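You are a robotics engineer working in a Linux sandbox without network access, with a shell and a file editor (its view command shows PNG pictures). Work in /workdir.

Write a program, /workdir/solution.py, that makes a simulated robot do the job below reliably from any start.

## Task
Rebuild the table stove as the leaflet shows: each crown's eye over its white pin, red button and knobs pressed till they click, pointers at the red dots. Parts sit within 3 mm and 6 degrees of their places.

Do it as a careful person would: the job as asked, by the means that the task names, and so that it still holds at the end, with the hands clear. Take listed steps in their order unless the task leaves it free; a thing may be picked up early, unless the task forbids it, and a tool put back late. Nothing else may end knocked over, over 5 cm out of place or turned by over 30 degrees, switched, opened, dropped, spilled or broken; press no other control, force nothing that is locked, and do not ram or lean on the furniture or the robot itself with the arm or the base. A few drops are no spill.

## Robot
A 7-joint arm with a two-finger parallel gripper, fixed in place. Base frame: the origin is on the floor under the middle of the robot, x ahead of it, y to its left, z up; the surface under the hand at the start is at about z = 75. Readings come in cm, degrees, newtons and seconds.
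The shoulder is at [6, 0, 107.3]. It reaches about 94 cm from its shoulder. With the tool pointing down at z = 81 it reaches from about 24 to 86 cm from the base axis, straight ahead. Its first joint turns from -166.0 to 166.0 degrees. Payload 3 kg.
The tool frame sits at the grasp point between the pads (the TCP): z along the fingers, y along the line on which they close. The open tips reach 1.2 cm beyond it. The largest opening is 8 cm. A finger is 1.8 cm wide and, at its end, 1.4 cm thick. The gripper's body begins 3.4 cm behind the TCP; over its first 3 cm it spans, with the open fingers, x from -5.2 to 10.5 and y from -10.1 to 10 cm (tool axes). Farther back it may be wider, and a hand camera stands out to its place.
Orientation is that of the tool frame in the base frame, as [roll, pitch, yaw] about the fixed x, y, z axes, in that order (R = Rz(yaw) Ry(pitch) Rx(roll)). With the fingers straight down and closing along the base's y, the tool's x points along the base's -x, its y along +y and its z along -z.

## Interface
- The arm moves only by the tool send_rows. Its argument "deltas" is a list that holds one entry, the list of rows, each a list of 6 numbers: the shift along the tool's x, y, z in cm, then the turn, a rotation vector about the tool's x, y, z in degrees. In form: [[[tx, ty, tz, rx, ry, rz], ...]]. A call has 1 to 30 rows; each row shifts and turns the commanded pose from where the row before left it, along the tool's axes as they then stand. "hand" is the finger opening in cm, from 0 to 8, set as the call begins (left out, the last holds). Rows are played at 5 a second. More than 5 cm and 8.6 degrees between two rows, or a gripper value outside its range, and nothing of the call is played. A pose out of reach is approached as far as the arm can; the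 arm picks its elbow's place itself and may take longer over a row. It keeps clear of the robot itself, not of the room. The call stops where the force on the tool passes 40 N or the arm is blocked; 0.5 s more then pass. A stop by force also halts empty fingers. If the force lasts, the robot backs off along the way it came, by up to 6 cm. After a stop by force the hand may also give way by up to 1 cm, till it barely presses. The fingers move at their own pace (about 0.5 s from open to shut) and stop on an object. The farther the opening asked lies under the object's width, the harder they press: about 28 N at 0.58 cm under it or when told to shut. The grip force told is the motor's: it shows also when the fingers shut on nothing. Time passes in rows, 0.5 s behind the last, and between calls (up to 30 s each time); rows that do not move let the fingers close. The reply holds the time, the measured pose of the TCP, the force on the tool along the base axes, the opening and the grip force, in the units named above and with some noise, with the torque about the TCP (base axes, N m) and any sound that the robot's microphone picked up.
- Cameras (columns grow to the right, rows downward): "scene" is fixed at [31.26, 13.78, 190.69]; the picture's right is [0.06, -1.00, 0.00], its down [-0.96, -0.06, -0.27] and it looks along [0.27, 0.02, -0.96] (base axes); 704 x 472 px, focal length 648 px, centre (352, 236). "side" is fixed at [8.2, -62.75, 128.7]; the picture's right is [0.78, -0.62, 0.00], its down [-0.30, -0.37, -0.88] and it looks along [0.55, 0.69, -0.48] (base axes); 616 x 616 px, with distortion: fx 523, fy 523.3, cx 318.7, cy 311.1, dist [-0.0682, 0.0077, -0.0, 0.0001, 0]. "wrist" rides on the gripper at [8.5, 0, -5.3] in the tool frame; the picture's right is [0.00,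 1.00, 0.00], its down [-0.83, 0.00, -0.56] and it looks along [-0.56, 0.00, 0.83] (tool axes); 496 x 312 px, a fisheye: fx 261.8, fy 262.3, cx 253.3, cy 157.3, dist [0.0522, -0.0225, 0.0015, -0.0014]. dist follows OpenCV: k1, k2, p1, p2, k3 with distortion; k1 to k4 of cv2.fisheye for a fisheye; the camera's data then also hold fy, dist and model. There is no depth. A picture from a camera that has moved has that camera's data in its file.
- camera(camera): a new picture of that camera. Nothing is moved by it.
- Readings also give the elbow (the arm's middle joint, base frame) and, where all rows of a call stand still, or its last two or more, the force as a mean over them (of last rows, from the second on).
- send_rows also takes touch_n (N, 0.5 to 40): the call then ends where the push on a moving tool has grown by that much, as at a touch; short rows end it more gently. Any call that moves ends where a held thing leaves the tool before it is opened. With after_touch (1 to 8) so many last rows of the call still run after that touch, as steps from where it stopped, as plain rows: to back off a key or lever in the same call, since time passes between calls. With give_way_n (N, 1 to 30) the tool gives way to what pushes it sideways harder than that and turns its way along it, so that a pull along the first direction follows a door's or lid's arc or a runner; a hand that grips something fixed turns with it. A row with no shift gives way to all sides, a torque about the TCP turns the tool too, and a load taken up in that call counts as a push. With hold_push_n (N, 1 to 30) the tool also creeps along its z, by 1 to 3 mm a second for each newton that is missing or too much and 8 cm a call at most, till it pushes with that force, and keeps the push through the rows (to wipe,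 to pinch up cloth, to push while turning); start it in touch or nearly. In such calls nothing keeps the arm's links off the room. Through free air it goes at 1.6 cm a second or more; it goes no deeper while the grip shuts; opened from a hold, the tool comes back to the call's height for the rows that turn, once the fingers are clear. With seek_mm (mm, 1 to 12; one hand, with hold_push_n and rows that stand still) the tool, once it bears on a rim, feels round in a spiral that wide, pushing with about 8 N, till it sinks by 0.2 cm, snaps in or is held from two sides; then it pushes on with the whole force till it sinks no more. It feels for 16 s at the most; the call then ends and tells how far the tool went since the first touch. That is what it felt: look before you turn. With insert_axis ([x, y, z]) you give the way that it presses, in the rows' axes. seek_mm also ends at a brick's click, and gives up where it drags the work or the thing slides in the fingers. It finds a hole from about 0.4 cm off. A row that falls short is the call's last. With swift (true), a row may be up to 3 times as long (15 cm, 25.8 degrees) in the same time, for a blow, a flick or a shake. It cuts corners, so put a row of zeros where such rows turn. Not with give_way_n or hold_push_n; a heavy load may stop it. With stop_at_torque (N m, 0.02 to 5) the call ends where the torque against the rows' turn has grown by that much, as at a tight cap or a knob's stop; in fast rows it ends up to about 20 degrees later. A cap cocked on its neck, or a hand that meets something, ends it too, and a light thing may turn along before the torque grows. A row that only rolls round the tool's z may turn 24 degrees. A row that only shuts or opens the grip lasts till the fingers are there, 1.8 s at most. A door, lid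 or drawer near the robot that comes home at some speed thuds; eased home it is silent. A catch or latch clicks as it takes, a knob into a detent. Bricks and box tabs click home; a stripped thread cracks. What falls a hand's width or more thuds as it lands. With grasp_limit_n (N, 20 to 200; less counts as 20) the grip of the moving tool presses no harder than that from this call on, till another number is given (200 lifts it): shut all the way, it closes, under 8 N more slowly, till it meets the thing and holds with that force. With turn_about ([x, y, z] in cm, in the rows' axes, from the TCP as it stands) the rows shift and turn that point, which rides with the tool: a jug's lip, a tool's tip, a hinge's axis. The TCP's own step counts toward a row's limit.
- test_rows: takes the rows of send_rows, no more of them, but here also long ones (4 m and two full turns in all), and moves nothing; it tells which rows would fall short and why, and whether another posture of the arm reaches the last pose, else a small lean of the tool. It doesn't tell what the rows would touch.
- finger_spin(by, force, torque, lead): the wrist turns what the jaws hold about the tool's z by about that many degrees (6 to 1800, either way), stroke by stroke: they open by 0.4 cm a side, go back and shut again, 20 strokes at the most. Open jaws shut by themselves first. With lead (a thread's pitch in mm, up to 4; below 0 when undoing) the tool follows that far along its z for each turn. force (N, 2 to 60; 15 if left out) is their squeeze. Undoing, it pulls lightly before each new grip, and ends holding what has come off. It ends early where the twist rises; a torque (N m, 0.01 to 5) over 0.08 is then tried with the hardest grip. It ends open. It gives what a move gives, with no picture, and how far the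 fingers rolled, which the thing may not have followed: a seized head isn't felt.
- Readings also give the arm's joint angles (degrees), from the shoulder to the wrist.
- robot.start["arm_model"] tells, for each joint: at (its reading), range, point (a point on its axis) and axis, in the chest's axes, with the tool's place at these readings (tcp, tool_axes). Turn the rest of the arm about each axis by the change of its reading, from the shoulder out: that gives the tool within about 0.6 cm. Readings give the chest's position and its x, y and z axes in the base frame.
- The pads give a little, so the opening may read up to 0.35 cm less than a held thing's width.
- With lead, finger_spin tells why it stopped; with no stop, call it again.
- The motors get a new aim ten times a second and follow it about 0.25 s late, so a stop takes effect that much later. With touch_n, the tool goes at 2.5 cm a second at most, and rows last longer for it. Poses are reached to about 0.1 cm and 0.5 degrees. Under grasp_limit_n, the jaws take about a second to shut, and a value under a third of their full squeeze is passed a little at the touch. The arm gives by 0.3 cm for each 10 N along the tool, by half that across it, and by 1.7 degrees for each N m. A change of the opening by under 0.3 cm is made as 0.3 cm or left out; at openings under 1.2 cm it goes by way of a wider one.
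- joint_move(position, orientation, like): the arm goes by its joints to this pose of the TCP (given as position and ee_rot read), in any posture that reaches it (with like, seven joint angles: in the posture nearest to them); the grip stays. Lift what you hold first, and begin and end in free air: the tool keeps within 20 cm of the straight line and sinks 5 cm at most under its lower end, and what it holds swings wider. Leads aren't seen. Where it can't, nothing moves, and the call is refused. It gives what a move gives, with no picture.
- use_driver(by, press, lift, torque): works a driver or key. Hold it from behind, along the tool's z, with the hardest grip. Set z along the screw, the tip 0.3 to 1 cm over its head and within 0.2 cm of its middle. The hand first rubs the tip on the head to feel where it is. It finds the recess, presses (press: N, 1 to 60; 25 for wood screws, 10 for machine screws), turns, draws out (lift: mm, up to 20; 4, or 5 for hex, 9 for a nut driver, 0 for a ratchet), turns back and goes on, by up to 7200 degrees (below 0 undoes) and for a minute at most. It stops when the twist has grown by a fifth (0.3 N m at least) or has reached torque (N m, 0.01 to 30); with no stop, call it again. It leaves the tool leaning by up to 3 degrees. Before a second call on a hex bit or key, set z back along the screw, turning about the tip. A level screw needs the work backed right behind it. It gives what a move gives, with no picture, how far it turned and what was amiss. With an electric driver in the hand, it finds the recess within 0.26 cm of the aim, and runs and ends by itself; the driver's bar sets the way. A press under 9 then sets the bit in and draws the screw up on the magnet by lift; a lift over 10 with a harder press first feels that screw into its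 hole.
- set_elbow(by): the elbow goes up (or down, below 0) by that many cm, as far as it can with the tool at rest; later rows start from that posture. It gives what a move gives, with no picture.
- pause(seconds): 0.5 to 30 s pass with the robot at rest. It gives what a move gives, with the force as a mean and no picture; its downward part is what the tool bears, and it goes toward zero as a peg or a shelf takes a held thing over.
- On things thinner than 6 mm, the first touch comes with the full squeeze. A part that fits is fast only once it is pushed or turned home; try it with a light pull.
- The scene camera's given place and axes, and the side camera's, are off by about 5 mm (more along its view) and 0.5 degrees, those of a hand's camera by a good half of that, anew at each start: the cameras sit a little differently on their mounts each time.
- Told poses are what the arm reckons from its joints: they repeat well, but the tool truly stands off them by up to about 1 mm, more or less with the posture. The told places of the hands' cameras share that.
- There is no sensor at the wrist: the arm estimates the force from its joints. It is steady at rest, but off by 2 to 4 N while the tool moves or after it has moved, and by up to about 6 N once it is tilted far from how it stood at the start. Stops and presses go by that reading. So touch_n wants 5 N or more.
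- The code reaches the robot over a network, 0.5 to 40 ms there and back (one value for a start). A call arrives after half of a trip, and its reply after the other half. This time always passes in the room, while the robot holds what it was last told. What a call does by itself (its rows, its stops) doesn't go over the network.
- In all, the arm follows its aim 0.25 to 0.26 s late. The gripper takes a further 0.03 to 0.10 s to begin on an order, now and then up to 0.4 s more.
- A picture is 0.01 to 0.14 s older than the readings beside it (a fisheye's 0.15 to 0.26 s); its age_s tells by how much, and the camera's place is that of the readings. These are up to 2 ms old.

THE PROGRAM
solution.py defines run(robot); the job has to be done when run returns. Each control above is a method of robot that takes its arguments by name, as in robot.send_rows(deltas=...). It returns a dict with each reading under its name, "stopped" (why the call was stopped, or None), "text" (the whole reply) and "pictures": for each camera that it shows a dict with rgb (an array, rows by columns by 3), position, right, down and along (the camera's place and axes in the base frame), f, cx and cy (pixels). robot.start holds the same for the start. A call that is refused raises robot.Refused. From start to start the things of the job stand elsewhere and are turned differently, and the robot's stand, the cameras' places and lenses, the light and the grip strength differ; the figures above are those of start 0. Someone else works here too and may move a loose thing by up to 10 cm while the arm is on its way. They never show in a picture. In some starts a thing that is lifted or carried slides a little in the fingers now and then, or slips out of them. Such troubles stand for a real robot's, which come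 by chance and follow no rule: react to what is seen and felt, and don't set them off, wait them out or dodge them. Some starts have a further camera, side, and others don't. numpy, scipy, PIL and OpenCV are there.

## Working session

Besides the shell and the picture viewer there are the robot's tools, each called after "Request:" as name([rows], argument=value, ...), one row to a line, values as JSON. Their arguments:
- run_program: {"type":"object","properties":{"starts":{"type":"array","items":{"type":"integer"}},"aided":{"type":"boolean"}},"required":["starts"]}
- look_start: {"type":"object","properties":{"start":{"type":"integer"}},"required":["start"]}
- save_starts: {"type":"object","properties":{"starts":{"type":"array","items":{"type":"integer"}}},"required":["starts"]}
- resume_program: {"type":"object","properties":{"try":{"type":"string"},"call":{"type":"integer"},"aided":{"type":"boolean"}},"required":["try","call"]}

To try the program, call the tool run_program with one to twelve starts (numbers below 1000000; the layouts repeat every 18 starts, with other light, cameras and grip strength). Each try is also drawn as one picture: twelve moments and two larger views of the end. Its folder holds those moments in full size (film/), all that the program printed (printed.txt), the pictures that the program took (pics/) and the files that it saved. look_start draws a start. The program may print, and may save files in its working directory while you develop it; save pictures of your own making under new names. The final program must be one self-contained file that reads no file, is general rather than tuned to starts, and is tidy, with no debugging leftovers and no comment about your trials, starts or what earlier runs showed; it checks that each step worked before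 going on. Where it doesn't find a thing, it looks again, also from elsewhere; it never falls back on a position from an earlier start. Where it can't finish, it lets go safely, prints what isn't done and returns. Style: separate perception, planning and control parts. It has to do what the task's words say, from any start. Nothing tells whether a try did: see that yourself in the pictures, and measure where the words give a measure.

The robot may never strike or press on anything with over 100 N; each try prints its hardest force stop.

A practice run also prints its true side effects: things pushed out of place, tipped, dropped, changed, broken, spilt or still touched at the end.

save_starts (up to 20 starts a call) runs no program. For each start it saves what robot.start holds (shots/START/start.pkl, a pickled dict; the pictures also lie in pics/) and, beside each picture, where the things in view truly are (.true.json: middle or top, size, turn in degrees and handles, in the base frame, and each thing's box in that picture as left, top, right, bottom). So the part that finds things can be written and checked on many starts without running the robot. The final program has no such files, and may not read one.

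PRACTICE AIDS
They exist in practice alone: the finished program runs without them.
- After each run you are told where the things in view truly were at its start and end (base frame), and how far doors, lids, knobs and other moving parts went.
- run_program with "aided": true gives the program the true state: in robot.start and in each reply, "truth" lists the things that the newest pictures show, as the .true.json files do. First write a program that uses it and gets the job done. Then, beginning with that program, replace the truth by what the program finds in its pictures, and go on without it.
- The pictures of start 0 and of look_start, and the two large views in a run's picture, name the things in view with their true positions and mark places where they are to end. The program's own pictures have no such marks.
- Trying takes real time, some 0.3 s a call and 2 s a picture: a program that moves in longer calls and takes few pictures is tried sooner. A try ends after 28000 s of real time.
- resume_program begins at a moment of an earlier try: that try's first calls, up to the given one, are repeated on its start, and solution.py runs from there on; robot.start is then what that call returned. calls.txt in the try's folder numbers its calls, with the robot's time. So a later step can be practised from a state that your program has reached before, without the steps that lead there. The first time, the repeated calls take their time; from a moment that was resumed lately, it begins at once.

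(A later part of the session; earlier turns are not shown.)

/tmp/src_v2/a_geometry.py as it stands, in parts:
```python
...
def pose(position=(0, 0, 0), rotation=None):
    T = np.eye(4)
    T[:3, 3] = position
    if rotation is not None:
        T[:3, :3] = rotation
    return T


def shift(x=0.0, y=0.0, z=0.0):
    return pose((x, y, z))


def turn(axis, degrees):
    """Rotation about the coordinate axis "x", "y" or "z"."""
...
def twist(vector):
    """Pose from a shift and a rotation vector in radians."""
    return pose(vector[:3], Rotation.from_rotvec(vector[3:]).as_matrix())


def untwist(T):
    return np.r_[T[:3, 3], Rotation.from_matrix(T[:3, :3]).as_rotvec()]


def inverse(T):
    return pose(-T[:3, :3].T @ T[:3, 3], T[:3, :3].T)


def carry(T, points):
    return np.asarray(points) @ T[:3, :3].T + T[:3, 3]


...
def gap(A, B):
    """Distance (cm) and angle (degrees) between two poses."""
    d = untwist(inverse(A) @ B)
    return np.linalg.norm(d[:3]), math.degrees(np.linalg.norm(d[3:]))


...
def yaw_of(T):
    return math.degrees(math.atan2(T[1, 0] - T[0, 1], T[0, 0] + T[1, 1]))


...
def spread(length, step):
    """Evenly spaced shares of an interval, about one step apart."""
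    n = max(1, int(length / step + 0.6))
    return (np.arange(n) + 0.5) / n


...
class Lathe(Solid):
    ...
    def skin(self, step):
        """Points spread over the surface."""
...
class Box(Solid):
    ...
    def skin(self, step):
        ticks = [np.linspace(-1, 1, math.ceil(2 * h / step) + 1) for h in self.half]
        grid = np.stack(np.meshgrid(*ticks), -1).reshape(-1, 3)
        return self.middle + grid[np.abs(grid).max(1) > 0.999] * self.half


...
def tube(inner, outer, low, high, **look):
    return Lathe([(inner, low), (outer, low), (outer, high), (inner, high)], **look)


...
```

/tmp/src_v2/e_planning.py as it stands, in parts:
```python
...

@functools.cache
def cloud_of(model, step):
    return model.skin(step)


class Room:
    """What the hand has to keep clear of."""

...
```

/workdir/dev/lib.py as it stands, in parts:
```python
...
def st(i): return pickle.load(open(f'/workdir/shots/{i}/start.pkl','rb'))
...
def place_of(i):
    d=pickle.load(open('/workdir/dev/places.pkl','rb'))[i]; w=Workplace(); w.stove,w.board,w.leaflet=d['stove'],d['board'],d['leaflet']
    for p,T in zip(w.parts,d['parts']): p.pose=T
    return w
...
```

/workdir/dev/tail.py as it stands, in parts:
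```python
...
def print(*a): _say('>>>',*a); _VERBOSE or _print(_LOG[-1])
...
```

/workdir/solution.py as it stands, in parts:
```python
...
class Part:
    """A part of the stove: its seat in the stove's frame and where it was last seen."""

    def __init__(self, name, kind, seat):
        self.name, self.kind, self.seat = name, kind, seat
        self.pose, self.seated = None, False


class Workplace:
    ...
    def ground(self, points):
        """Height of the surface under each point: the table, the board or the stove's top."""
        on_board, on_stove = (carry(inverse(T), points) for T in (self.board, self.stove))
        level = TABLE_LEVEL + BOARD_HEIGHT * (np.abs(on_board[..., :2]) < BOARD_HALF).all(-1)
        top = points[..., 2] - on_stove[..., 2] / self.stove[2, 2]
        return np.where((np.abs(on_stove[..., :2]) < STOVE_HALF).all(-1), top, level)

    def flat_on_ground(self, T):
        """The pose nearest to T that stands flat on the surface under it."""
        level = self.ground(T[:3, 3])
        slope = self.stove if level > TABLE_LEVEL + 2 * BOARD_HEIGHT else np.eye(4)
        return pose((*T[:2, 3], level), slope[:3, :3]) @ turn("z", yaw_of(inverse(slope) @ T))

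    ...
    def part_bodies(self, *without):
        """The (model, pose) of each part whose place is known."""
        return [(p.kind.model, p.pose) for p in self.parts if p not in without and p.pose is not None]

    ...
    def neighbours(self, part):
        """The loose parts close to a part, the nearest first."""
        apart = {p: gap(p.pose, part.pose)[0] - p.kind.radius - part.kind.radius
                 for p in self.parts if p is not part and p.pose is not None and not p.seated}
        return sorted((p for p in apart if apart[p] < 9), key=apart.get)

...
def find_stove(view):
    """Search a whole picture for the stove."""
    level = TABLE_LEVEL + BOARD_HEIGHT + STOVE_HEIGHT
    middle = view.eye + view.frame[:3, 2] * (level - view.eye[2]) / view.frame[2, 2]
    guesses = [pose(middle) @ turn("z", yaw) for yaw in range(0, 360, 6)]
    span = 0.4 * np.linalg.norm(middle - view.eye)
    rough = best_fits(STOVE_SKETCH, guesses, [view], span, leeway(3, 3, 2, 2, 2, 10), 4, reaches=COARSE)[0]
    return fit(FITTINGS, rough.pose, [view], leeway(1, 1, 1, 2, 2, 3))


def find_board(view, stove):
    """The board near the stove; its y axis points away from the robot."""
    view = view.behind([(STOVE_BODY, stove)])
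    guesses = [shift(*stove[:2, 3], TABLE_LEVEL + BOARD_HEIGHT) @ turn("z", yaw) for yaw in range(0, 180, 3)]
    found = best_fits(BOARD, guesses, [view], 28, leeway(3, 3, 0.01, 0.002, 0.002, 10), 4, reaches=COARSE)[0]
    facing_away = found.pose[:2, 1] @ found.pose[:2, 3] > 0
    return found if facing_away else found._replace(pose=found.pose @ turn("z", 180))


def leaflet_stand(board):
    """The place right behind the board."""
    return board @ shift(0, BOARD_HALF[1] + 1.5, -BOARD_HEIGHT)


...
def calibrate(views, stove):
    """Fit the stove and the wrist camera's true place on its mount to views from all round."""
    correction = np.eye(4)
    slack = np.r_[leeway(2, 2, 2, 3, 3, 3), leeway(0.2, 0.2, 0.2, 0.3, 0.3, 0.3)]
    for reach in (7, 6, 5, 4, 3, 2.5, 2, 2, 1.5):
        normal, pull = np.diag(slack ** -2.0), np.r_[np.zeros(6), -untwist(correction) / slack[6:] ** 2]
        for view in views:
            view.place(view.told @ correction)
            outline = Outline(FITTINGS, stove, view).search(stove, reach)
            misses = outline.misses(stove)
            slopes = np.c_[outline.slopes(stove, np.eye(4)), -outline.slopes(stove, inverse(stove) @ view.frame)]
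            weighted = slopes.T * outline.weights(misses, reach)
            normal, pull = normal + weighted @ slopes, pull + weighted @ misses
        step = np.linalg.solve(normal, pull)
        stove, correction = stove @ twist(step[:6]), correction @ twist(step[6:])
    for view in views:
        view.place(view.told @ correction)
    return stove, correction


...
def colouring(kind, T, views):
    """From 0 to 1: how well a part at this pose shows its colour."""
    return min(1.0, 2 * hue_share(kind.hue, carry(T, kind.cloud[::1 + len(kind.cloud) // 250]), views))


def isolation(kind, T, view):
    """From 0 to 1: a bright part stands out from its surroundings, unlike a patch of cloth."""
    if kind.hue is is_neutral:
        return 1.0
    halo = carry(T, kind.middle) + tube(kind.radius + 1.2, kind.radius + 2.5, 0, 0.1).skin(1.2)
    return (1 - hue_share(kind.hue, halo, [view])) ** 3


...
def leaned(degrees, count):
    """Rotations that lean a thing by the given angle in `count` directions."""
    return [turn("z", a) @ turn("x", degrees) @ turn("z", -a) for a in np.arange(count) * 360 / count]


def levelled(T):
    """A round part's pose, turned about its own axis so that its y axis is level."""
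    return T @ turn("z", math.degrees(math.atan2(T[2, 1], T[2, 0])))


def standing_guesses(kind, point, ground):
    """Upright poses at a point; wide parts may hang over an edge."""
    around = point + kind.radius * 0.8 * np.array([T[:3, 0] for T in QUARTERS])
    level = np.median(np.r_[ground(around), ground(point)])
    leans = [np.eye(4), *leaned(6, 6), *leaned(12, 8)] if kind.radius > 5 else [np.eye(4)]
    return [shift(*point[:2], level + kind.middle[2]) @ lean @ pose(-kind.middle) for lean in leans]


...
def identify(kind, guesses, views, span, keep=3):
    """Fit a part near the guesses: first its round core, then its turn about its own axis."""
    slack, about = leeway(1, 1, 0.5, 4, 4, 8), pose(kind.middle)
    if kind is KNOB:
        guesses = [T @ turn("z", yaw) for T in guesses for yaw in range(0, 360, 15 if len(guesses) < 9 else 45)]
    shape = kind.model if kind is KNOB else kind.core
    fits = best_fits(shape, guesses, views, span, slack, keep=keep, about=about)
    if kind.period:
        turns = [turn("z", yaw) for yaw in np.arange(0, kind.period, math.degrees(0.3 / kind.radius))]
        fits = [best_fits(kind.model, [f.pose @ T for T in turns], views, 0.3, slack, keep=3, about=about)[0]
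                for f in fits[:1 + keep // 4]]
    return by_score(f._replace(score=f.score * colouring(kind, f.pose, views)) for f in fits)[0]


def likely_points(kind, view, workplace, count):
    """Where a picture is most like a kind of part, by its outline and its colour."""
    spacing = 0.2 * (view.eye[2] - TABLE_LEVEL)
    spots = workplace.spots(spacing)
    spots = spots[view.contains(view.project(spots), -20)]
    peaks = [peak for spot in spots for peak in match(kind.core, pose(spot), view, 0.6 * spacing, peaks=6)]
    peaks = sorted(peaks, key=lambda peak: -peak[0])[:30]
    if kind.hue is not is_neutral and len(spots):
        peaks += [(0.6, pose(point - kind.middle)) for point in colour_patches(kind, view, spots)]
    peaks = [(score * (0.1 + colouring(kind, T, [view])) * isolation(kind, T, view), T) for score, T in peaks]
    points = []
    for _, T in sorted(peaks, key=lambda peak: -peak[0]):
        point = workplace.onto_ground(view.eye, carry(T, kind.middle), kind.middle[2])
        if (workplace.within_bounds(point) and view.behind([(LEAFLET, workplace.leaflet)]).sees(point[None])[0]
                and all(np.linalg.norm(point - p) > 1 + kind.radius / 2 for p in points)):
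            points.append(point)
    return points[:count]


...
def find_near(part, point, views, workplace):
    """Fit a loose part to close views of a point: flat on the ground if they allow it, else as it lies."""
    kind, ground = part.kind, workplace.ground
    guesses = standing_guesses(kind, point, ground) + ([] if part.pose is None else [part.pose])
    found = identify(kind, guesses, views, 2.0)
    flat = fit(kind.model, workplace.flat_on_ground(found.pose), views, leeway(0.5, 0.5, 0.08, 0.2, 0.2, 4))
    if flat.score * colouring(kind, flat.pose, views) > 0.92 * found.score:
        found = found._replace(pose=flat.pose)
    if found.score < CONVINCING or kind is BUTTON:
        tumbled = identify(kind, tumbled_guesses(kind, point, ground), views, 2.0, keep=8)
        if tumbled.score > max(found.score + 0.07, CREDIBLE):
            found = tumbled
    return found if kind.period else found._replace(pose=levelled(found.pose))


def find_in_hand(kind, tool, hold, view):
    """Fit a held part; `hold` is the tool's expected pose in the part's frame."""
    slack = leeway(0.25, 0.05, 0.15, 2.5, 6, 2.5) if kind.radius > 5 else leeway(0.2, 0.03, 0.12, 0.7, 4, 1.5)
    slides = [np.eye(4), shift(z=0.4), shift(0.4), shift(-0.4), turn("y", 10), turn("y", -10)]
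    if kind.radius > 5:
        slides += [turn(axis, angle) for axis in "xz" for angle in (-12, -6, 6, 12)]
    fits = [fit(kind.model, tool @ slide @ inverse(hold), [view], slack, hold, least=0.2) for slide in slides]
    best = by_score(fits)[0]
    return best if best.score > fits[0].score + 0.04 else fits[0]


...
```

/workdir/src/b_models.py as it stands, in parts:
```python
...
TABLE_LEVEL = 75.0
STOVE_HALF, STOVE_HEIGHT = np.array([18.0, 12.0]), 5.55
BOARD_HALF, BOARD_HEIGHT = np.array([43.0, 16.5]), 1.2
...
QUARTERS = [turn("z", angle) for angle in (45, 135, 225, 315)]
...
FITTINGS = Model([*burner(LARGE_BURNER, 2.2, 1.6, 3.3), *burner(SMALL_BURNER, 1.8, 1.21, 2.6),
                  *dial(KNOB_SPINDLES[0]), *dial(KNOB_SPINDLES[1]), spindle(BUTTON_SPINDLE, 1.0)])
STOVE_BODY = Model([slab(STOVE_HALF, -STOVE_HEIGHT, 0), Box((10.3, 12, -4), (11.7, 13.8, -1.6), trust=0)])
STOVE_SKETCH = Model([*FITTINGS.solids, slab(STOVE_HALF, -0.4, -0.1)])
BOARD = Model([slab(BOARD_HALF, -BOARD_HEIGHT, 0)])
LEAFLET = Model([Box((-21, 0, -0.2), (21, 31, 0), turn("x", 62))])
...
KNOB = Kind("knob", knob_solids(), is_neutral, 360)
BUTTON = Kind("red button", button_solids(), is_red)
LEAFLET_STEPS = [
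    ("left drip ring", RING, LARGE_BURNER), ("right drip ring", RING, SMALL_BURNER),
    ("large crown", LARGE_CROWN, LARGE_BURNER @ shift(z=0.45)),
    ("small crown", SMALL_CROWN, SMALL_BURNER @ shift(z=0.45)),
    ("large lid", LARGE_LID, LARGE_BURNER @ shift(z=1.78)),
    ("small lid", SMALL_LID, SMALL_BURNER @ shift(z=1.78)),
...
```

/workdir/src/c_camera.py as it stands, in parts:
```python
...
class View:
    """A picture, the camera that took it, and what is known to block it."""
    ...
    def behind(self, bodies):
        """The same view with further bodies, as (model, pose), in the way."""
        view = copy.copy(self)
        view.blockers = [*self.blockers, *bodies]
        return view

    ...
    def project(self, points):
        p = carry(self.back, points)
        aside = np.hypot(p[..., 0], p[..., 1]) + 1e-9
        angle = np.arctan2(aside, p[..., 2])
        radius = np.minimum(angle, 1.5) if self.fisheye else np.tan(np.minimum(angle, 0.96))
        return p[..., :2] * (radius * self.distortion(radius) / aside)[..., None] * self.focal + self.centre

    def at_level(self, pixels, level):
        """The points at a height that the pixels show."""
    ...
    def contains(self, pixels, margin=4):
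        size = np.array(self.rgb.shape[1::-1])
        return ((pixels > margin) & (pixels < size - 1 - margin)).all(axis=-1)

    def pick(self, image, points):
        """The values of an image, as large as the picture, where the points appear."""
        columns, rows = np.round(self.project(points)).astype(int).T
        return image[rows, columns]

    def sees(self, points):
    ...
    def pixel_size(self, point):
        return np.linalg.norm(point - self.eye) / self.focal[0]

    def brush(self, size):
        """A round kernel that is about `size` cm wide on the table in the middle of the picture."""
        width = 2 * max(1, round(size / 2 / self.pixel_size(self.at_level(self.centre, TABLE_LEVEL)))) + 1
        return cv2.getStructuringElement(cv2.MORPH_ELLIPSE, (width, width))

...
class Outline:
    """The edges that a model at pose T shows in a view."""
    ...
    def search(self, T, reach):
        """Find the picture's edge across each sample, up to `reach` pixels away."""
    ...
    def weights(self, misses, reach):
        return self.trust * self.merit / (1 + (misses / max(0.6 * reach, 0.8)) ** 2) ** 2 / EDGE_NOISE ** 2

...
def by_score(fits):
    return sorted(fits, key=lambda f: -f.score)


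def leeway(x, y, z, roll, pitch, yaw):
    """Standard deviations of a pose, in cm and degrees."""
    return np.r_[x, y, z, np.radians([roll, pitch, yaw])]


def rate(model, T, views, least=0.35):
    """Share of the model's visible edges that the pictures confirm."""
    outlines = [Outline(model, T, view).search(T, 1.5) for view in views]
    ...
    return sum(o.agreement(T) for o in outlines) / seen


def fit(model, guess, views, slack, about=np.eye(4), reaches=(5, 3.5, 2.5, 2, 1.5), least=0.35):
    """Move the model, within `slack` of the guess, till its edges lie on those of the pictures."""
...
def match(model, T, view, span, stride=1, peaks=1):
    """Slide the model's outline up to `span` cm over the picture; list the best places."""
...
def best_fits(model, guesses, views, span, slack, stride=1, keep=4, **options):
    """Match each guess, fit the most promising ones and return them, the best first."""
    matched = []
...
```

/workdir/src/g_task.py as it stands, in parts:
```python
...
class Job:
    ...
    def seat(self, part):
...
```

```bash
cd /workdir && cat > src/d_perception.py <<'P'
# ============================================================================
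# Perception: what is known of the workplace, and finding its things
# ============================================================================

COARSE = (6, 5, 4, 3, 2, 1.5)
BOUNDS = np.array([(-58, -43), (58, 32)])  # the corners of the table's usable top, in the board's frame
FAINT, CREDIBLE, CONVINCING = 0.23, 0.42, 0.56


class Part:
    """A part of the stove: its seat in the stove's frame and where it was last seen."""

    def __init__(self, name, kind, seat):
        self.name, self.kind, self.seat = name, kind, seat
        self.pose, self.seated = None, False

    @property
    def middle(self):
        return carry(self.pose, self.kind.middle)

    def overlaps(self, kind, point):
        """Whether this part is where the middle of a part of that kind is seen."""
        return (self.pose is not None and self.kind.wide == kind.wide and (self.kind is kind or not self.seated)
                and np.linalg.norm((self.middle - point)[:2]) < min(kind.radius, 4) + 0.5)


class Workplace:
    def __init__(self):
        self.stove = self.board = self.leaflet = None
        self.parts = [Part(*step) for step in LEAFLET_STEPS]

    def move_stove(self, T):
        for part in self.parts:
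            if part.seated:
                part.pose = T @ inverse(self.stove) @ part.pose
        self.stove = T

    def note(self, part, T):
        """Put a part down as seen at T, where no other loose part can be."""
        for other in self.parts:
            if not other.seated and other.overlaps(part.kind, carry(T, part.kind.middle)):
                other.pose = None
        part.pose = T

    def ground(self, points):
        """Height of the surface under each point: the table, the board or the stove's top."""
        on_board, on_stove = (carry(inverse(T), points) for T in (self.board, self.stove))
        level = TABLE_LEVEL + BOARD_HEIGHT * (np.abs(on_board[..., :2]) < BOARD_HALF).all(-1)
        top = points[..., 2] - on_stove[..., 2] / self.stove[2, 2]
        return np.where((np.abs(on_stove[..., :2]) < STOVE_HALF).all(-1), top, level)

    def flat_on_ground(self, T):
        """The pose nearest to T that stands flat on the surface under it."""
        level = self.ground(T[:3, 3])
        slope = self.stove if level > TABLE_LEVEL + 2 * BOARD_HEIGHT else np.eye(4)
        return pose((*T[:2, 3], level), slope[:3, :3]) @ turn("z", yaw_of(inverse(slope) @ T))

    def onto_ground(self, view, pixel, height):
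        """Where the line of sight through a pixel first comes to `height` over the ground."""
        levels = np.arange(TABLE_LEVEL + 9, TABLE_LEVEL - 0.2, -0.1) + height
        ray = view.at_level(pixel, levels[:, None])
        return ray[np.argmax(levels <= self.ground(ray) + height)]

    def part_bodies(self, *without):
        """The (model, pose) of each part whose place is known."""
        return [(p.kind.model, p.pose) for p in self.parts if p not in without and p.pose is not None]

    def seated_bodies(self, without=None):
        return [(p.kind.model, p.pose) for p in self.parts if p is not without and p.seated]

    def fixed_bodies(self, without=None):
        return [(STOVE_BODY, self.stove), (FITTINGS, self.stove), *self.seated_bodies(without)]

    def bodies(self, *without):
        return [(STOVE_BODY, self.stove), (FITTINGS, self.stove), *self.part_bodies(*without)]

    def neighbours(self, part):
        """The loose parts close to a part, the nearest first."""
        apart = {p: gap(p.pose, part.pose)[0] - p.kind.radius - part.kind.radius
                 for p in self.parts if p is not part and p.pose is not None and not p.seated}
        return sorted((p for p in apart if apart[p] < 9), key=apart.get)

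    def covers(self, part):
        """The seated parts that lie over a part's seat, the topmost first."""
        later = self.parts[self.parts.index(part) + 1:]
        return [p for p in later[::-1] if p.seated and np.allclose(p.seat[:2, 3], part.seat[:2, 3])]

    def spots(self, spacing):
        """A grid of points over the table."""
        xs, ys = (low + (high - low) * spread(high - low, spacing) for low, high in BOUNDS.T)
        return carry(self.board, [(x, y, 0) for x in xs for y in ys])

    def on_table(self, point, margin=0.0):
        place = carry(inverse(self.board), point)[:2]
        return bool((place > BOUNDS[0] - margin).all() and (place < BOUNDS[1] + margin).all())

    def take_stock(self, view):
        """Find the loose parts in a picture of the whole table; the clearest sighting of a thing names it."""
        loose = [p for p in self.parts if not p.seated]
        kinds = list(dict.fromkeys(p.kind for p in loose))
        for part in loose:
            part.pose = None
        seen = [(found, kind) for kind in kinds for found in sightings(kind, view, self)]
        for found, kind in sorted(seen, key=lambda entry: -entry[0].score):
            free = [p for p in loose if p.kind is kind and p.pose is None]
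            point = carry(found.pose, kind.middle)
            if free and found.score > FAINT and not any(p.overlaps(kind, point) for p in self.parts):
                free[0].pose = found.pose
        for a, b in itertools.combinations(loose, 2):
            if a.kind is b.kind and a.pose is not None and b.pose is not None:
                if (a.middle - b.middle) @ (self.stove @ (a.seat - b.seat))[:3, 3] < 0:
                    a.pose, b.pose = b.pose, a.pose

    def candidates(self, part, view):
        """Points in a picture that are worth a close look when a part is missing, the best first."""
        kind, others = part.kind, [p for p in self.parts if p.seated or p.kind is not part.kind]
        rated = [(f.score, carry(f.pose, kind.middle)) for f in sightings(kind, view, self, 8) if f.score > FAINT]
        known = [(FITTINGS, self.stove), *((p.kind.model, p.pose) for p in others if p.pose is not None)]
        rated += [(CONVINCING, point) for point in patches(kind, view, self, known)]
        points = [point for _, point in sorted(rated, key=lambda entry: -entry[0])
                  if not any(p.overlaps(kind, point) and p.kind is kind for p in others)]
        return distinct(points, 2.0)


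def distinct(points, apart):
    kept = []
    for point in points:
        if all(np.linalg.norm(point - other) > apart for other in kept):
            kept.append(point)
    return kept


# ---- the stove, the board and the leaflet ---------------------------------------

def find_stove(view):
    """Search a whole picture for the stove."""
    middle = view.at_level(view.centre, TABLE_LEVEL + BOARD_HEIGHT + STOVE_HEIGHT)
    guesses = [pose(middle) @ turn("z", yaw) for yaw in range(0, 360, 6)]
    span = 0.4 * np.linalg.norm(middle - view.eye)
    rough = best_fits(STOVE_SKETCH, guesses, [view], span, leeway(3, 3, 2, 2, 2, 10), 4, reaches=COARSE)[0]
    return fit(FITTINGS, rough.pose, [view], leeway(1, 1, 1, 2, 2, 3))


def find_board(view, stove):
    """The board near the stove; its y axis points away from the robot."""
    view = view.behind([(STOVE_BODY, stove)])
    guesses = [shift(*stove[:2, 3], TABLE_LEVEL + BOARD_HEIGHT) @ turn("z", yaw) for yaw in range(0, 180, 3)]
    found = best_fits(BOARD, guesses, [view], 28, leeway(3, 3, 0.01, 0.002, 0.002, 10), 4, reaches=COARSE)[0]
    facing_away = found.pose[:2, 1] @ found.pose[:2, 3] > 0
    return found if facing_away else found._replace(pose=found.pose @ turn("z", 180))


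def leaflet_stand(board):
    """The place right behind the board."""
    return board @ shift(0, BOARD_HALF[1] + 1.5, -BOARD_HEIGHT)


def find_leaflet(view, board):
    guesses = [leaflet_stand(board) @ turn("z", yaw) for yaw in range(-30, 31, 5)]
    return best_fits(LEAFLET, guesses, [view], 12, leeway(3, 3, 0.01, 0.2, 0.002, 10), 3, reaches=COARSE)[0]


def calibrate(views, stove):
    """Fit the stove and the wrist camera's true place on its mount to views from all round."""
    correction = np.eye(4)
    slack = np.r_[leeway(2, 2, 2, 3, 3, 3), leeway(0.2, 0.2, 0.2, 0.3, 0.3, 0.3)]
    for reach in (7, 6, 5, 4, 3, 2.5, 2, 2, 1.5):
        normal, pull = np.diag(slack ** -2.0), np.r_[np.zeros(6), -untwist(correction) / slack[6:] ** 2]
        for view in views:
            view.place(view.told @ correction)
            outline = Outline(FITTINGS, stove, view).search(stove, reach)
            misses = outline.misses(stove)
            slopes = np.c_[outline.slopes(stove, np.eye(4)), -outline.slopes(stove, inverse(stove) @ view.frame)]
            weighted = slopes.T * outline.weights(misses, reach)
            normal, pull = normal + weighted @ slopes, pull + weighted @ misses
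        step = np.linalg.solve(normal, pull)
        stove, correction = stove @ twist(step[:6]), correction @ twist(step[6:])
    for view in views:
        view.place(view.told @ correction)
    return stove, correction


# ---- colour -----------------------------------------------------------------------

def hue_share(hue, points, views):
    hits = [hit for view in views for hit in hue(*view.pick(view.rgb, points[view.sees(points)]).T)]
    return np.mean(hits) if hits else 0.0


def colouring(kind, T, views):
    """From 0 to 1: how well a part at this pose shows its colour."""
    return min(1.0, 2 * hue_share(kind.hue, carry(T, kind.cloud[::1 + len(kind.cloud) // 250]), views))


def isolation(kind, T, view):
    """From 0 to 1: a bright part stands out from its surroundings, unlike a patch of cloth."""
    if kind.hue is is_neutral:
        return 1.0
    halo = carry(T, kind.middle) + tube(kind.radius + 1.2, kind.radius + 2.5, 0, 0.1).skin(1.2)
    return (1 - hue_share(kind.hue, halo, [view])) ** 3


def silhouette(bodies, view):
    """The pixels that the bodies cover."""
    mask = np.zeros(view.rgb.shape[:2], np.uint8)
    for model, T in bodies:
        pixels = view.project(carry(T, cloud_of(model, 0.35)))
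        columns, rows = np.round(pixels[view.contains(pixels, 0)]).astype(int).T
        mask[rows, columns] = 1
    return cv2.dilate(mask, view.brush(0.8)) > 0


def in_the_open(point, view, workplace):
    return workplace.on_table(point) and view.behind([(LEAFLET, workplace.leaflet)]).sees(point[None])[0]


def patches(kind, view, workplace, known):
    """Points where a picture shows a patch of a small part's colour and size that no known body explains."""
    if kind.wide:
        return []
    mask = kind.hue(*view.rgb.transpose(2, 0, 1)) & ~silhouette(known, view)
    if kind.hue is is_neutral:
        grey = view.rgb.mean(2).astype(np.uint8)
        mask &= grey < 0.72 * cv2.medianBlur(grey, min(len(view.brush(12)), 255))
    mask = cv2.morphologyEx(mask.astype(np.uint8), cv2.MORPH_OPEN, view.brush(0.9))
    _, _, stats, centres = cv2.connectedComponentsWithStats(mask)
    points = []
    for area, centre in zip(stats[1:, cv2.CC_STAT_AREA], centres[1:]):
        point = workplace.onto_ground(view, centre, kind.middle[2])
        if (0.25 < area * view.pixel_size(point) ** 2 / (np.pi * kind.radius ** 2) < 2.5
                and in_the_open(point, view, workplace) and isolation(kind, pose(point), view) > 0.4):
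            points.append(point)
    return points


# ---- the parts ----------------------------------------------------------------------

def leaned(degrees, count):
    """Rotations that lean a thing by the given angle in `count` directions."""
    return [turn("z", a) @ turn("x", degrees) @ turn("z", -a) for a in np.arange(count) * 360 / count]


def levelled(T):
    """A round part's pose, turned about its own axis so that its y axis is level."""
    return T @ turn("z", math.degrees(math.atan2(T[2, 1], T[2, 0])))


def standing_guesses(kind, point, ground):
    """Upright poses at a point; wide parts may hang over an edge."""
    around = point + kind.radius * 0.8 * np.array([T[:3, 0] for T in QUARTERS])
    level = np.median(np.r_[ground(around), ground(point)])
    leans = [np.eye(4), *leaned(6, 6), *leaned(12, 8)] if kind.wide else [np.eye(4)]
    return [shift(*point[:2], level + kind.middle[2]) @ lean @ pose(-kind.middle) for lean in leans]


def tumbled_guesses(kind, point, ground):
    """Poses at a point that lean, lie or stand on their head; wide parts only lean."""
    guesses = []
    for degrees in range(0, 41, 8) if kind.wide else range(0, 181, 18):
        for lean in leaned(degrees, max(1, round(kind.radius ** 0.5 * 15 * math.sin(math.radians(degrees))))):
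            T = lean @ pose(-kind.middle)
            guesses.append(shift(*point[:2], ground(point) - carry(T, kind.cloud)[:, 2].min()) @ T)
    return guesses


def marks_seen(kind, T, views):
    """From 0 to 1: how surely the marks that show a part's turn are where T puts them."""
    return rate(kind.marks, T, [view.behind([(kind.core, T)]) for view in views], 0.5) if kind.marks else 1.0


def fit_turn(kind, T, views, slack, about, least=0.35):
    """Fit a part near T, trying every turn about its own axis; `about` stays where it is in space."""
    fits = [fit(kind.model, T, views, slack, about, least=least)]
    if not kind.marks:
        return fits[0]
    base, masked = fits[0].pose, [view.behind([(kind.core, fits[0].pose)]) for view in views]
    turns = [turn("z", yaw) for yaw in np.arange(0, kind.period, math.degrees(0.3 / kind.radius))]
    turns.sort(key=lambda R: -sum(match(kind.marks, base @ R, view, 0.25)[0].score for view in masked))
    fits += [fit(kind.model, base @ R, views, slack, inverse(R) @ about, least=least) for R in turns[:3]]
    return max(fits, key=lambda f: f.score + marks_seen(kind, f.pose, views) + 0.12 * (f is fits[0]))


def identify(kind, guesses, views, span, slack, keep=3, stride=1):
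    """Fit a part near the guesses: first its round core, then its turn about its own axis."""
    if kind is KNOB:
        guesses = [T @ turn("z", yaw) for T in guesses for yaw in range(0, 180, 15 if len(guesses) < 9 else 30)]
    about = pose(kind.middle)
    fits = best_fits(kind.model if kind is KNOB else kind.core, guesses, views, span, slack, stride, keep, about=about)
    if kind.marks:
        fits = [fit_turn(kind, f.pose, views, slack, about) for f in fits[:1 + keep // 4]]
    return by_score(f._replace(score=f.score * colouring(kind, f.pose, views)) for f in fits)[0]


def likely_points(kind, view, workplace, count):
    """Where a picture is most like a kind of part, by its outline and its colour."""
    tile, peaks = 0.2 * view.focal[0], []
    for centre in itertools.product(*(size * spread(size, 0.9 * tile) for size in view.rgb.shape[1::-1])):
        spot = workplace.onto_ground(view, centre, 0.0)
        span = 0.55 * tile * view.pixel_size(spot)
        if workplace.on_table(spot, span):
            peaks += match(kind.core, pose(spot), view, span, peaks=8)
    rated = []
    for T, score in by_score(peaks):
        point = workplace.onto_ground(view, view.project(carry(T, kind.middle)), kind.middle[2])
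        if len(rated) < 40 and in_the_open(point, view, workplace):
            rated.append((score * (0.1 + colouring(kind, T, [view])) * isolation(kind, T, view), point))
    rated += [(0.6, point) for point in patches(kind, view, workplace, [(FITTINGS, workplace.stove)])]
    return distinct([point for _, point in sorted(rated, key=lambda entry: -entry[0])], 1 + kind.radius / 2)[:count]


def sightings(kind, view, workplace, count=7):
    """Fits of a kind of part at its likeliest places in one picture, the best first."""
    slack = leeway(1, 1, 0.2, 3, 3, 8) if kind.wide else leeway(1, 1, 0.02, 0.5, 0.5, 8)
    fits = [identify(kind, standing_guesses(kind, point, workplace.ground),
                     [view.behind([(STOVE_BODY, workplace.stove)])], 0.8, slack)
            for point in likely_points(kind, view, workplace, count)]
    return by_score(f._replace(score=f.score * isolation(kind, f.pose, view)) for f in fits)


def find_near(part, point, views, workplace):
    """Fit a loose part to close views of a point: flat on the ground if they allow it, else as it lies."""
    kind, ground, slack = part.kind, workplace.ground, leeway(1, 1, 0.5, 4, 4, 8)

    def unless_sunk(found):
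        sunk = ground(carry(found.pose, kind.middle)) - carry(found.pose, kind.cloud)[:, 2].min()
        return found._replace(score=0.7 * found.score) if sunk > 0.4 and not kind.wide else found

    guesses = standing_guesses(kind, point, ground) + ([] if part.pose is None else [part.pose])
    found = identify(kind, guesses, views, 2.0, slack)
    flat = fit(kind.model, workplace.flat_on_ground(found.pose), views, leeway(0.5, 0.5, 0.05, 0.2, 0.2, 4))
    lies_flat = flat.score * colouring(kind, flat.pose, views) > 0.92 * found.score
    found = unless_sunk(found._replace(pose=flat.pose) if lies_flat else found)
    if found.score < CONVINCING or kind is BUTTON or not (lies_flat or kind.wide):
        tumbled = unless_sunk(identify(kind, tumbled_guesses(kind, point, ground), views, 3.5, slack, 8, 2))
        if tumbled.score > max(found.score + 0.05, CREDIBLE):
            found = tumbled
    return found if kind.marks else found._replace(pose=levelled(found.pose))


def find_in_hand(kind, tool, hold, view):
    """Fit a held part; `hold` is the tool's expected pose in the part's frame."""
    slack = leeway(0.25, 0.05, 0.15, 2.5, 6, 2.5) if kind.wide else leeway(0.2, 0.03, 0.12, 0.7, 4, 1.5)

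    def slid(slides):
        return [fit(kind.model, tool @ slide @ inverse(hold), [view], slack, hold, least=0.2) for slide in slides]

    fits = slid([np.eye(4), shift(z=0.4), shift(0.4), shift(-0.4), turn("y", 10), turn("y", -10)])
    if kind.wide:
        fits += slid(turn(axis, angle) for axis in "xz" for angle in (-12, -6, 6, 12))
    if by_score(fits)[0].score < CONVINCING:
        fits += slid(shift(x, 0, z) @ turn("y", angle)
                     for x in (-0.6, 0, 0.6) for z in (0, 0.6) for angle in (-24, -12, 0, 12, 24))
    best = max(fits, key=lambda f: f.score + 0.04 * (f is fits[0]))
    return best if kind.wide else fit_turn(kind, best.pose, [view], slack, inverse(best.pose) @ tool, 0.2)
P
python - <<'P'
def sub(f,a,b):
    s=open(f).read(); assert s.count(a)==1,(f,a,s.count(a)); open(f,'w').write(s.replace(a,b))
sub('/workdir/src/e_planning.py','''@functools.cache
def cloud_of(model, step):
    return model.skin(step)


''','')
s=open('/workdir/src/a_geometry.py').read().rstrip('\n')+'''


@functools.cache
def cloud_of(model, step):
    return model.skin(step)
'''
open('/workdir/src/a_geometry.py','w').write(s)
P
cat > dev/p3.py <<'P'
exec(open('/workdir/dev/lib.py').read())
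for i in map(int,sys.argv[1:]):
    t0=time.time()
    w=place_of(i); true=[p.pose for p in w.parts]; v=View(st(i)['pictures']['scene'])
    seen=best_fits(FITTINGS,[w.stove],[v],3.5,leeway(2,2,1.5,.01,.01,1))[0]; v.place(w.stove@inverse(seen.pose)@v.frame)
    w.leaflet=find_leaflet(v,w.board).pose
    log={}; s0=sightings
    def sightings(k,*a): log[k]=s0(k,*a); return log[k]
    w.take_stock(v); sightings=s0
    out=[]
    for k,fs in log.items():
        s=k.name+': '
        for f in fs[:4]:
            d=[np.linalg.norm((carry(T,p.kind.middle)-carry(f.pose,k.middle))[:2]) for T,p in zip(true,w.parts)]; j=np.argmin(d)
            tag='+' if d[j]<1.5 and w.parts[j].kind is k else w.parts[j].kind.name.split()[-1] if d[j]<1.5 else '-'
            if f.score>.4 or tag=='+': s+=f'{f.score:.2f}{tag} '
        out.append(s)
    bad=[p.name for p in w.parts if p.pose is None or min(np.linalg.norm(carry(T,q.kind.middle)-p.middle) for T,q in zip(true,w.parts) if q.kind is p.kind)>1.2]
    print(i,'|'.join(out),'BAD',bad,round(time.time()-t0),flush=True)
P
export OMP_NUM_THREADS=1 OPENBLAS_NUM_THREADS=1; python dev/p3.py 0 1 2 3 4 5 6 7 8 > /tmp/a.txt 2>&1 & python dev/p3.py 9 10 11 12 13 14 15 16 17 > /tmp/b.txt 2>&1; wait; cat /tmp/a.txt /tmp/b.txt
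```

```text
0 drip ring: 0.77+ 0.42+ |large crown: 0.65+ |small crown: 0.66+ |large lid: 0.97+ 0.49- 0.42- 0.42- |small lid: 0.96+ 0.84- 0.50knob 0.49- |pan support: 0.81+ 0.81+ |knob: 0.73+ 0.71+ |red button: 0.46+  BAD ['right drip ring'] 8
1 drip ring: 0.79+ 0.74+ 0.44- |large crown: 0.69+ |small crown: 0.69+ |large lid: 0.98+ 0.45- |small lid: 0.98+ 0.86- 0.48- 0.48knob |pan support: 0.82+ 0.68+ 0.43- |knob: 0.76+ 0.71+ |red button: 0.68+  BAD [] 9
2 drip ring: 0.93+ 0.75+ 0.41- |large crown: 0.65+ |small crown: 0.77+ |large lid: 0.94+ 0.47- 0.42lid |small lid: 0.95+ 0.82- 0.47knob 0.45- |pan support: 0.81+ 0.68+ 0.51- |knob: 0.68+ 0.67+ |red button: 0.87+  BAD ['right pan support'] 8
3 drip ring: 0.84+ 0.79+ 0.49- |large crown: 0.68+ |small crown: 0.69+ |large lid: 0.97+ 0.74- 0.51- 0.44- |small lid: 0.96+ 0.87- 0.55knob 0.43lid |pan support: 0.85+ 0.85+ |knob: 0.70+ |red button:  BAD ['left knob', 'red button'] 8
4 drip ring: 0.92+ 0.39+ |large crown: 0.68+ |small crown: 0.71+ |large lid: 0.96+ 0.45- 0.44- 0.43crown |small lid: 0.95+ 0.85- 0.51knob |pan support: 0.85+ 0.84+ |knob: 0.72+ 0.69+ |red button: 0.35+  BAD [] 7
5 drip ring: 0.92+ 0.78+ |large crown: 0.69+ |small crown: 0.65+ |large lid: 0.92+ 0.46- 0.45- 0.44crown |small lid: 0.93+ 0.87- 0.45knob 0.44knob |pan support: 0.84+ 0.77+ |knob: 0.70+ 0.68+ |red button:  BAD ['red button'] 8
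6 drip ring: 0.73+ 0.67+ 0.57- |large crown: 0.63+ |small crown: 0.65+ |large lid: 0.95+ 0.50- 0.48- 0.42crown |small lid: 0.94+ 0.89- 0.45- 0.41knob |pan support: 0.83+ 0.82+ |knob: 0.65+ 0.57+ |red button: 0.54+  BAD [] 8
7 drip ring: 0.90+ 0.73+ 0.42- |large crown: 0.64+ |small crown: 0.71+ |large lid: 0.96+ 0.47- 0.44- 0.41- |small lid: 0.98+ 0.82- 0.58- 0.44lid |pan support: 0.81+ 0.61+ |knob: 0.66+ 0.65+ |red button: 0.36+  BAD [] 8
8 drip ring: 0.73+ 0.71+ |large crown: 0.64+ |small crown: 0.78+ |large lid: 0.90+ 0.61- 0.44lid 0.41- |small lid: 0.90+ 0.85- 0.50knob 0.47- |pan support: 0.81+ 0.77+ |knob: 0.68+ 0.66+ |red button: 0.57+  BAD [] 8
9 drip ring: 0.81+ 0.80+ |large crown: 0.75+ |small crown: 0.76+ |large lid: 0.93+ 0.47lid 0.46- 0.43- |small lid: 0.96+ 0.72- 0.60- 0.49- |pan support: 0.82+ 0.76+ |knob: 0.80+ 0.74+ |red button: 0.83+ 0.51-  BAD [] 9
10 drip ring: 0.91+ 0.74+ |large crown: 0.66+ |small crown: 0.66+ |large lid: 0.95+ 0.44- 0.41lid |small lid: 0.94+ 0.88- 0.41knob 0.41lid |pan support: 0.82+ 0.82+ |knob: 0.74+ 0.68+ |red button: 0.45+  BAD [] 9
11 drip ring: 0.93+ 0.82+ 0.46- |large crown: 0.68+ |small crown: 0.68+ |large lid: 0.98+ 0.59- 0.50- |small lid: 0.97+ 0.89- 0.56knob 0.50- |pan support: 0.85+ 0.80+ |knob: 0.75+ |red button: 0.17+  BAD ['left knob', 'red button'] 8
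12 drip ring: 0.89+ 0.74+ |large crown: 0.64+ |small crown: 0.70+ |large lid: 0.93+ |small lid: 0.94+ 0.86- 0.44knob |pan support: 0.84+ 0.82+ |knob: 0.66+ 0.66+ |red button: 0.54+  BAD [] 8
13 drip ring: 0.95+ 0.81+ 0.50- |large crown: 0.67+ |small crown: 0.69+ |large lid: 0.95+ 0.83- 0.47- 0.42- |small lid: 0.94+ 0.86- 0.51- 0.49knob |pan support: 0.86+ 0.85+ |knob: 0.75+ 0.71+ |red button: 0.48+  BAD [] 7
14 drip ring: 0.95+ 0.76+ 0.52- 0.41- |large crown: 0.69+ |small crown: 0.68+ |large lid: 0.96+ 0.59- 0.44- 0.43- |small lid: 0.95+ 0.79- 0.53knob 0.50- |pan support: 0.86+ 0.86+ |knob: 0.71+ 0.71+ |red button: 0.72+  BAD [] 9
15 drip ring: 0.85+ 0.73+ 0.50- |large crown: 0.70+ |small crown: 0.69+ |large lid: 0.95+ 0.50- 0.49crown 0.43lid |small lid: 0.94+ 0.93- 0.45knob 0.43lid |pan support: 0.84+ 0.81+ |knob: 0.67+ 0.65+ |red button:  BAD ['right drip ring', 'red button'] 8
16 drip ring: 0.92+ 0.74+ |large crown: 0.50+ |small crown: 0.64+ |large lid: 0.98+ 0.46crown 0.42- 0.41lid |small lid: 0.97+ 0.77- 0.46- 0.43knob |pan support: 0.80+ 0.79+ |knob: 0.73+ 0.68+ |red button: 0.81+  BAD [] 8
17 drip ring: 0.88+ 0.75+ 0.49- |large crown: 0.67+ |small crown: 0.69+ |large lid: 0.93+ 0.44- |small lid: 0.94+ 0.62- 0.44- 0.44knob |pan support: 0.84+ 0.83+ |knob: 0.70+ 0.67+ |red button: 0.51+  BAD [] 8
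```

```bash
cd /workdir && python - <<'P'
def sub(f,a,b):
    s=open(f).read(); assert s.count(a)==1,(f,a,s.count(a)); open(f,'w').write(s.replace(a,b))
sub('src/d_perception.py','[view.behind([(STOVE_BODY, workplace.stove)])], 0.8, slack)','[view.behind(workplace.fixed_bodies())], 0.8, slack)')
sub('dev/p3.py',"else '-'\n","else '-'\n            if tag=='-' and f.score>.55: tag=str(np.round(carry(inverse(w.stove),f.pose[:3,3]),1))\n")
sub('dev/p3.py',"bad=[p.name for","bad=[(p.name,p.pose is not None and P(p.pose),[P(T) for T,q in zip(true,w.parts) if q.kind is p.kind]) for")
P
export OMP_NUM_THREADS=1 OPENBLAS_NUM_THREADS=1; python dev/p3.py 0 2 3 6 8 > /tmp/a.txt 2>&1 & python dev/p3.py 9 13 14 15 > /tmp/b.txt 2>&1; wait; cat /tmp/a.txt /tmp/b.txt
```

```text
0 drip ring: 0.77+ 0.42+ |large crown: 0.65+ |small crown: 0.66+ |large lid: 0.97+ 0.49- 0.46- 0.40- |small lid: 0.96+ 0.94[-8.9  3.3 -0. ] 0.50knob 0.49- |pan support: 0.81+ 0.81+ |knob: 0.73+ 0.71+ |red button: 0.46+  BAD [('right drip ring', '(47.84 -18.72 75.05 yaw 0.0 lean 8.8)', ['(56.50 56.00 76.15 yaw -90.0 lean 0.0)', '(47.60 -18.10 76.20 yaw -56.0 lean 0.0)'])] 8
2 drip ring: 0.93+ 0.75+ 0.41- |large crown: 0.65+ |small crown: 0.77+ |large lid: 0.94+ 0.44- 0.44- 0.42lid |small lid: 0.95+ 0.94[-8.8  3.4  0. ] 0.47knob 0.45- |pan support: 0.81+ 0.68+ 0.51- |knob: 0.68+ 0.67+ |red button: 0.87+  BAD [('right pan support', '(84.09 -24.55 75.05 yaw 14.4 lean 6.4)', ['(78.50 51.20 76.15 yaw -100.0 lean 0.0)', '(83.80 -24.50 76.20 yaw 14.0 lean 0.0)'])] 8
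3 drip ring: 0.84+ 0.79+ 0.48- |large crown: 0.68+ |small crown: 0.69+ |large lid: 0.97+ 0.74[16.  -3.4  0. ] 0.46- 0.46- |small lid: 0.96+ 0.91[-8.9  3.4  0. ] 0.55knob 0.43lid |pan support: 0.85+ 0.85+ |knob: 0.70+ |red button:  BAD [('left knob', '(26.61 78.24 76.20 yaw -86.7 lean 0.3)', ['(20.80 60.00 76.15 yaw -1.0 lean 0.0)', '(58.80 33.90 76.15 yaw -75.0 lean 0.0)']), ('red button', False, ['(52.80 20.60 75.00 yaw -23.0 lean 0.0)'])] 8
6 drip ring: 0.73+ 0.67+ 0.57[25.3  6.2 -5.6] |large crown: 0.63+ |small crown: 0.65+ |large lid: 0.95+ 0.53- 0.42crown |small lid: 0.94[-8.9  3.2  0. ] 0.94+ 0.41knob |pan support: 0.83+ 0.82+ |knob: 0.65+ 0.57+ |red button: 0.54+  BAD [('small lid', '(55.45 1.84 81.78 yaw 0.0 lean 0.0)', ['(68.20 -12.60 76.15 yaw -90.0 lean 0.0)'])] 8
8 drip ring: 0.73+ 0.71+ |large crown: 0.64+ |small crown: 0.78+ |large lid: 0.90+ 0.61[ -7.4 -27.4  -6.8] 0.44lid |small lid: 0.91[-8.8  3.4  0. ] 0.90+ 0.50knob 0.47- |pan support: 0.81+ 0.77+ |knob: 0.68+ 0.66+ |red button: 0.57+  BAD [('small lid', '(70.35 24.80 81.78 yaw 0.0 lean 0.0)', ['(73.20 -7.60 76.15 yaw -90.0 lean 0.0)'])] 9
9 drip ring: 0.81+ 0.80+ |large crown: 0.75+ |small crown: 0.76+ |large lid: 0.93+ 0.47lid 0.46- 0.44- |small lid: 0.96+ 0.88[-8.8  3.2  0. ] 0.60[ 38.2 -35.9  -6.8] 0.49- |pan support: 0.82+ 0.76+ |knob: 0.80+ 0.74+ |red button: 0.83+ 0.51-  BAD [] 8
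13 drip ring: 0.95+ 0.81+ 0.50- |large crown: 0.67+ |small crown: 0.69+ |large lid: 0.95+ 0.83[ 4.9 -7.  -0. ] 0.47- |small lid: 0.94+ 0.92[-8.9  3.4  0. ] 0.51- 0.49knob |pan support: 0.86+ 0.85+ |knob: 0.75+ 0.71+ |red button: 0.48+  BAD [] 8
14 drip ring: 0.95+ 0.76+ 0.52- 0.41- |large crown: 0.69+ |small crown: 0.68+ |large lid: 0.96+ 0.59[23.1  3.  -5. ] 0.40- |small lid: 0.95+ 0.71[-8.8  3.2 -0. ] 0.53knob 0.47knob |pan support: 0.86+ 0.86+ |knob: 0.71+ 0.71+ |red button: 0.72+  BAD [] 9
15 drip ring: 0.85+ 0.73+ 0.49- |large crown: 0.70+ |small crown: 0.69+ |large lid: 0.95+ 0.49crown 0.45- 0.43lid |small lid: 0.95[-8.9  3.4  0. ] 0.94+ 0.45knob 0.43lid |pan support: 0.84+ 0.81+ |knob: 0.67+ 0.65+ |red button:  BAD [('right drip ring', '(48.98 -19.04 74.94 yaw -0.5 lean 15.2)', ['(56.50 56.00 76.15 yaw -90.0 lean 0.0)', '(48.50 -18.90 76.20 yaw -17.0 lean 0.0)']), ('small lid', '(65.34 29.89 81.79 yaw -0.0 lean 0.0)', ['(68.20 -2.60 76.15 yaw -90.0 lean 0.0)']), ('red button', '(84.37 72.59 75.00 yaw 0.0 lean 0.0)', ['(53.50 -4.90 76.20 yaw -132.0 lean 0.0)'])] 8
```

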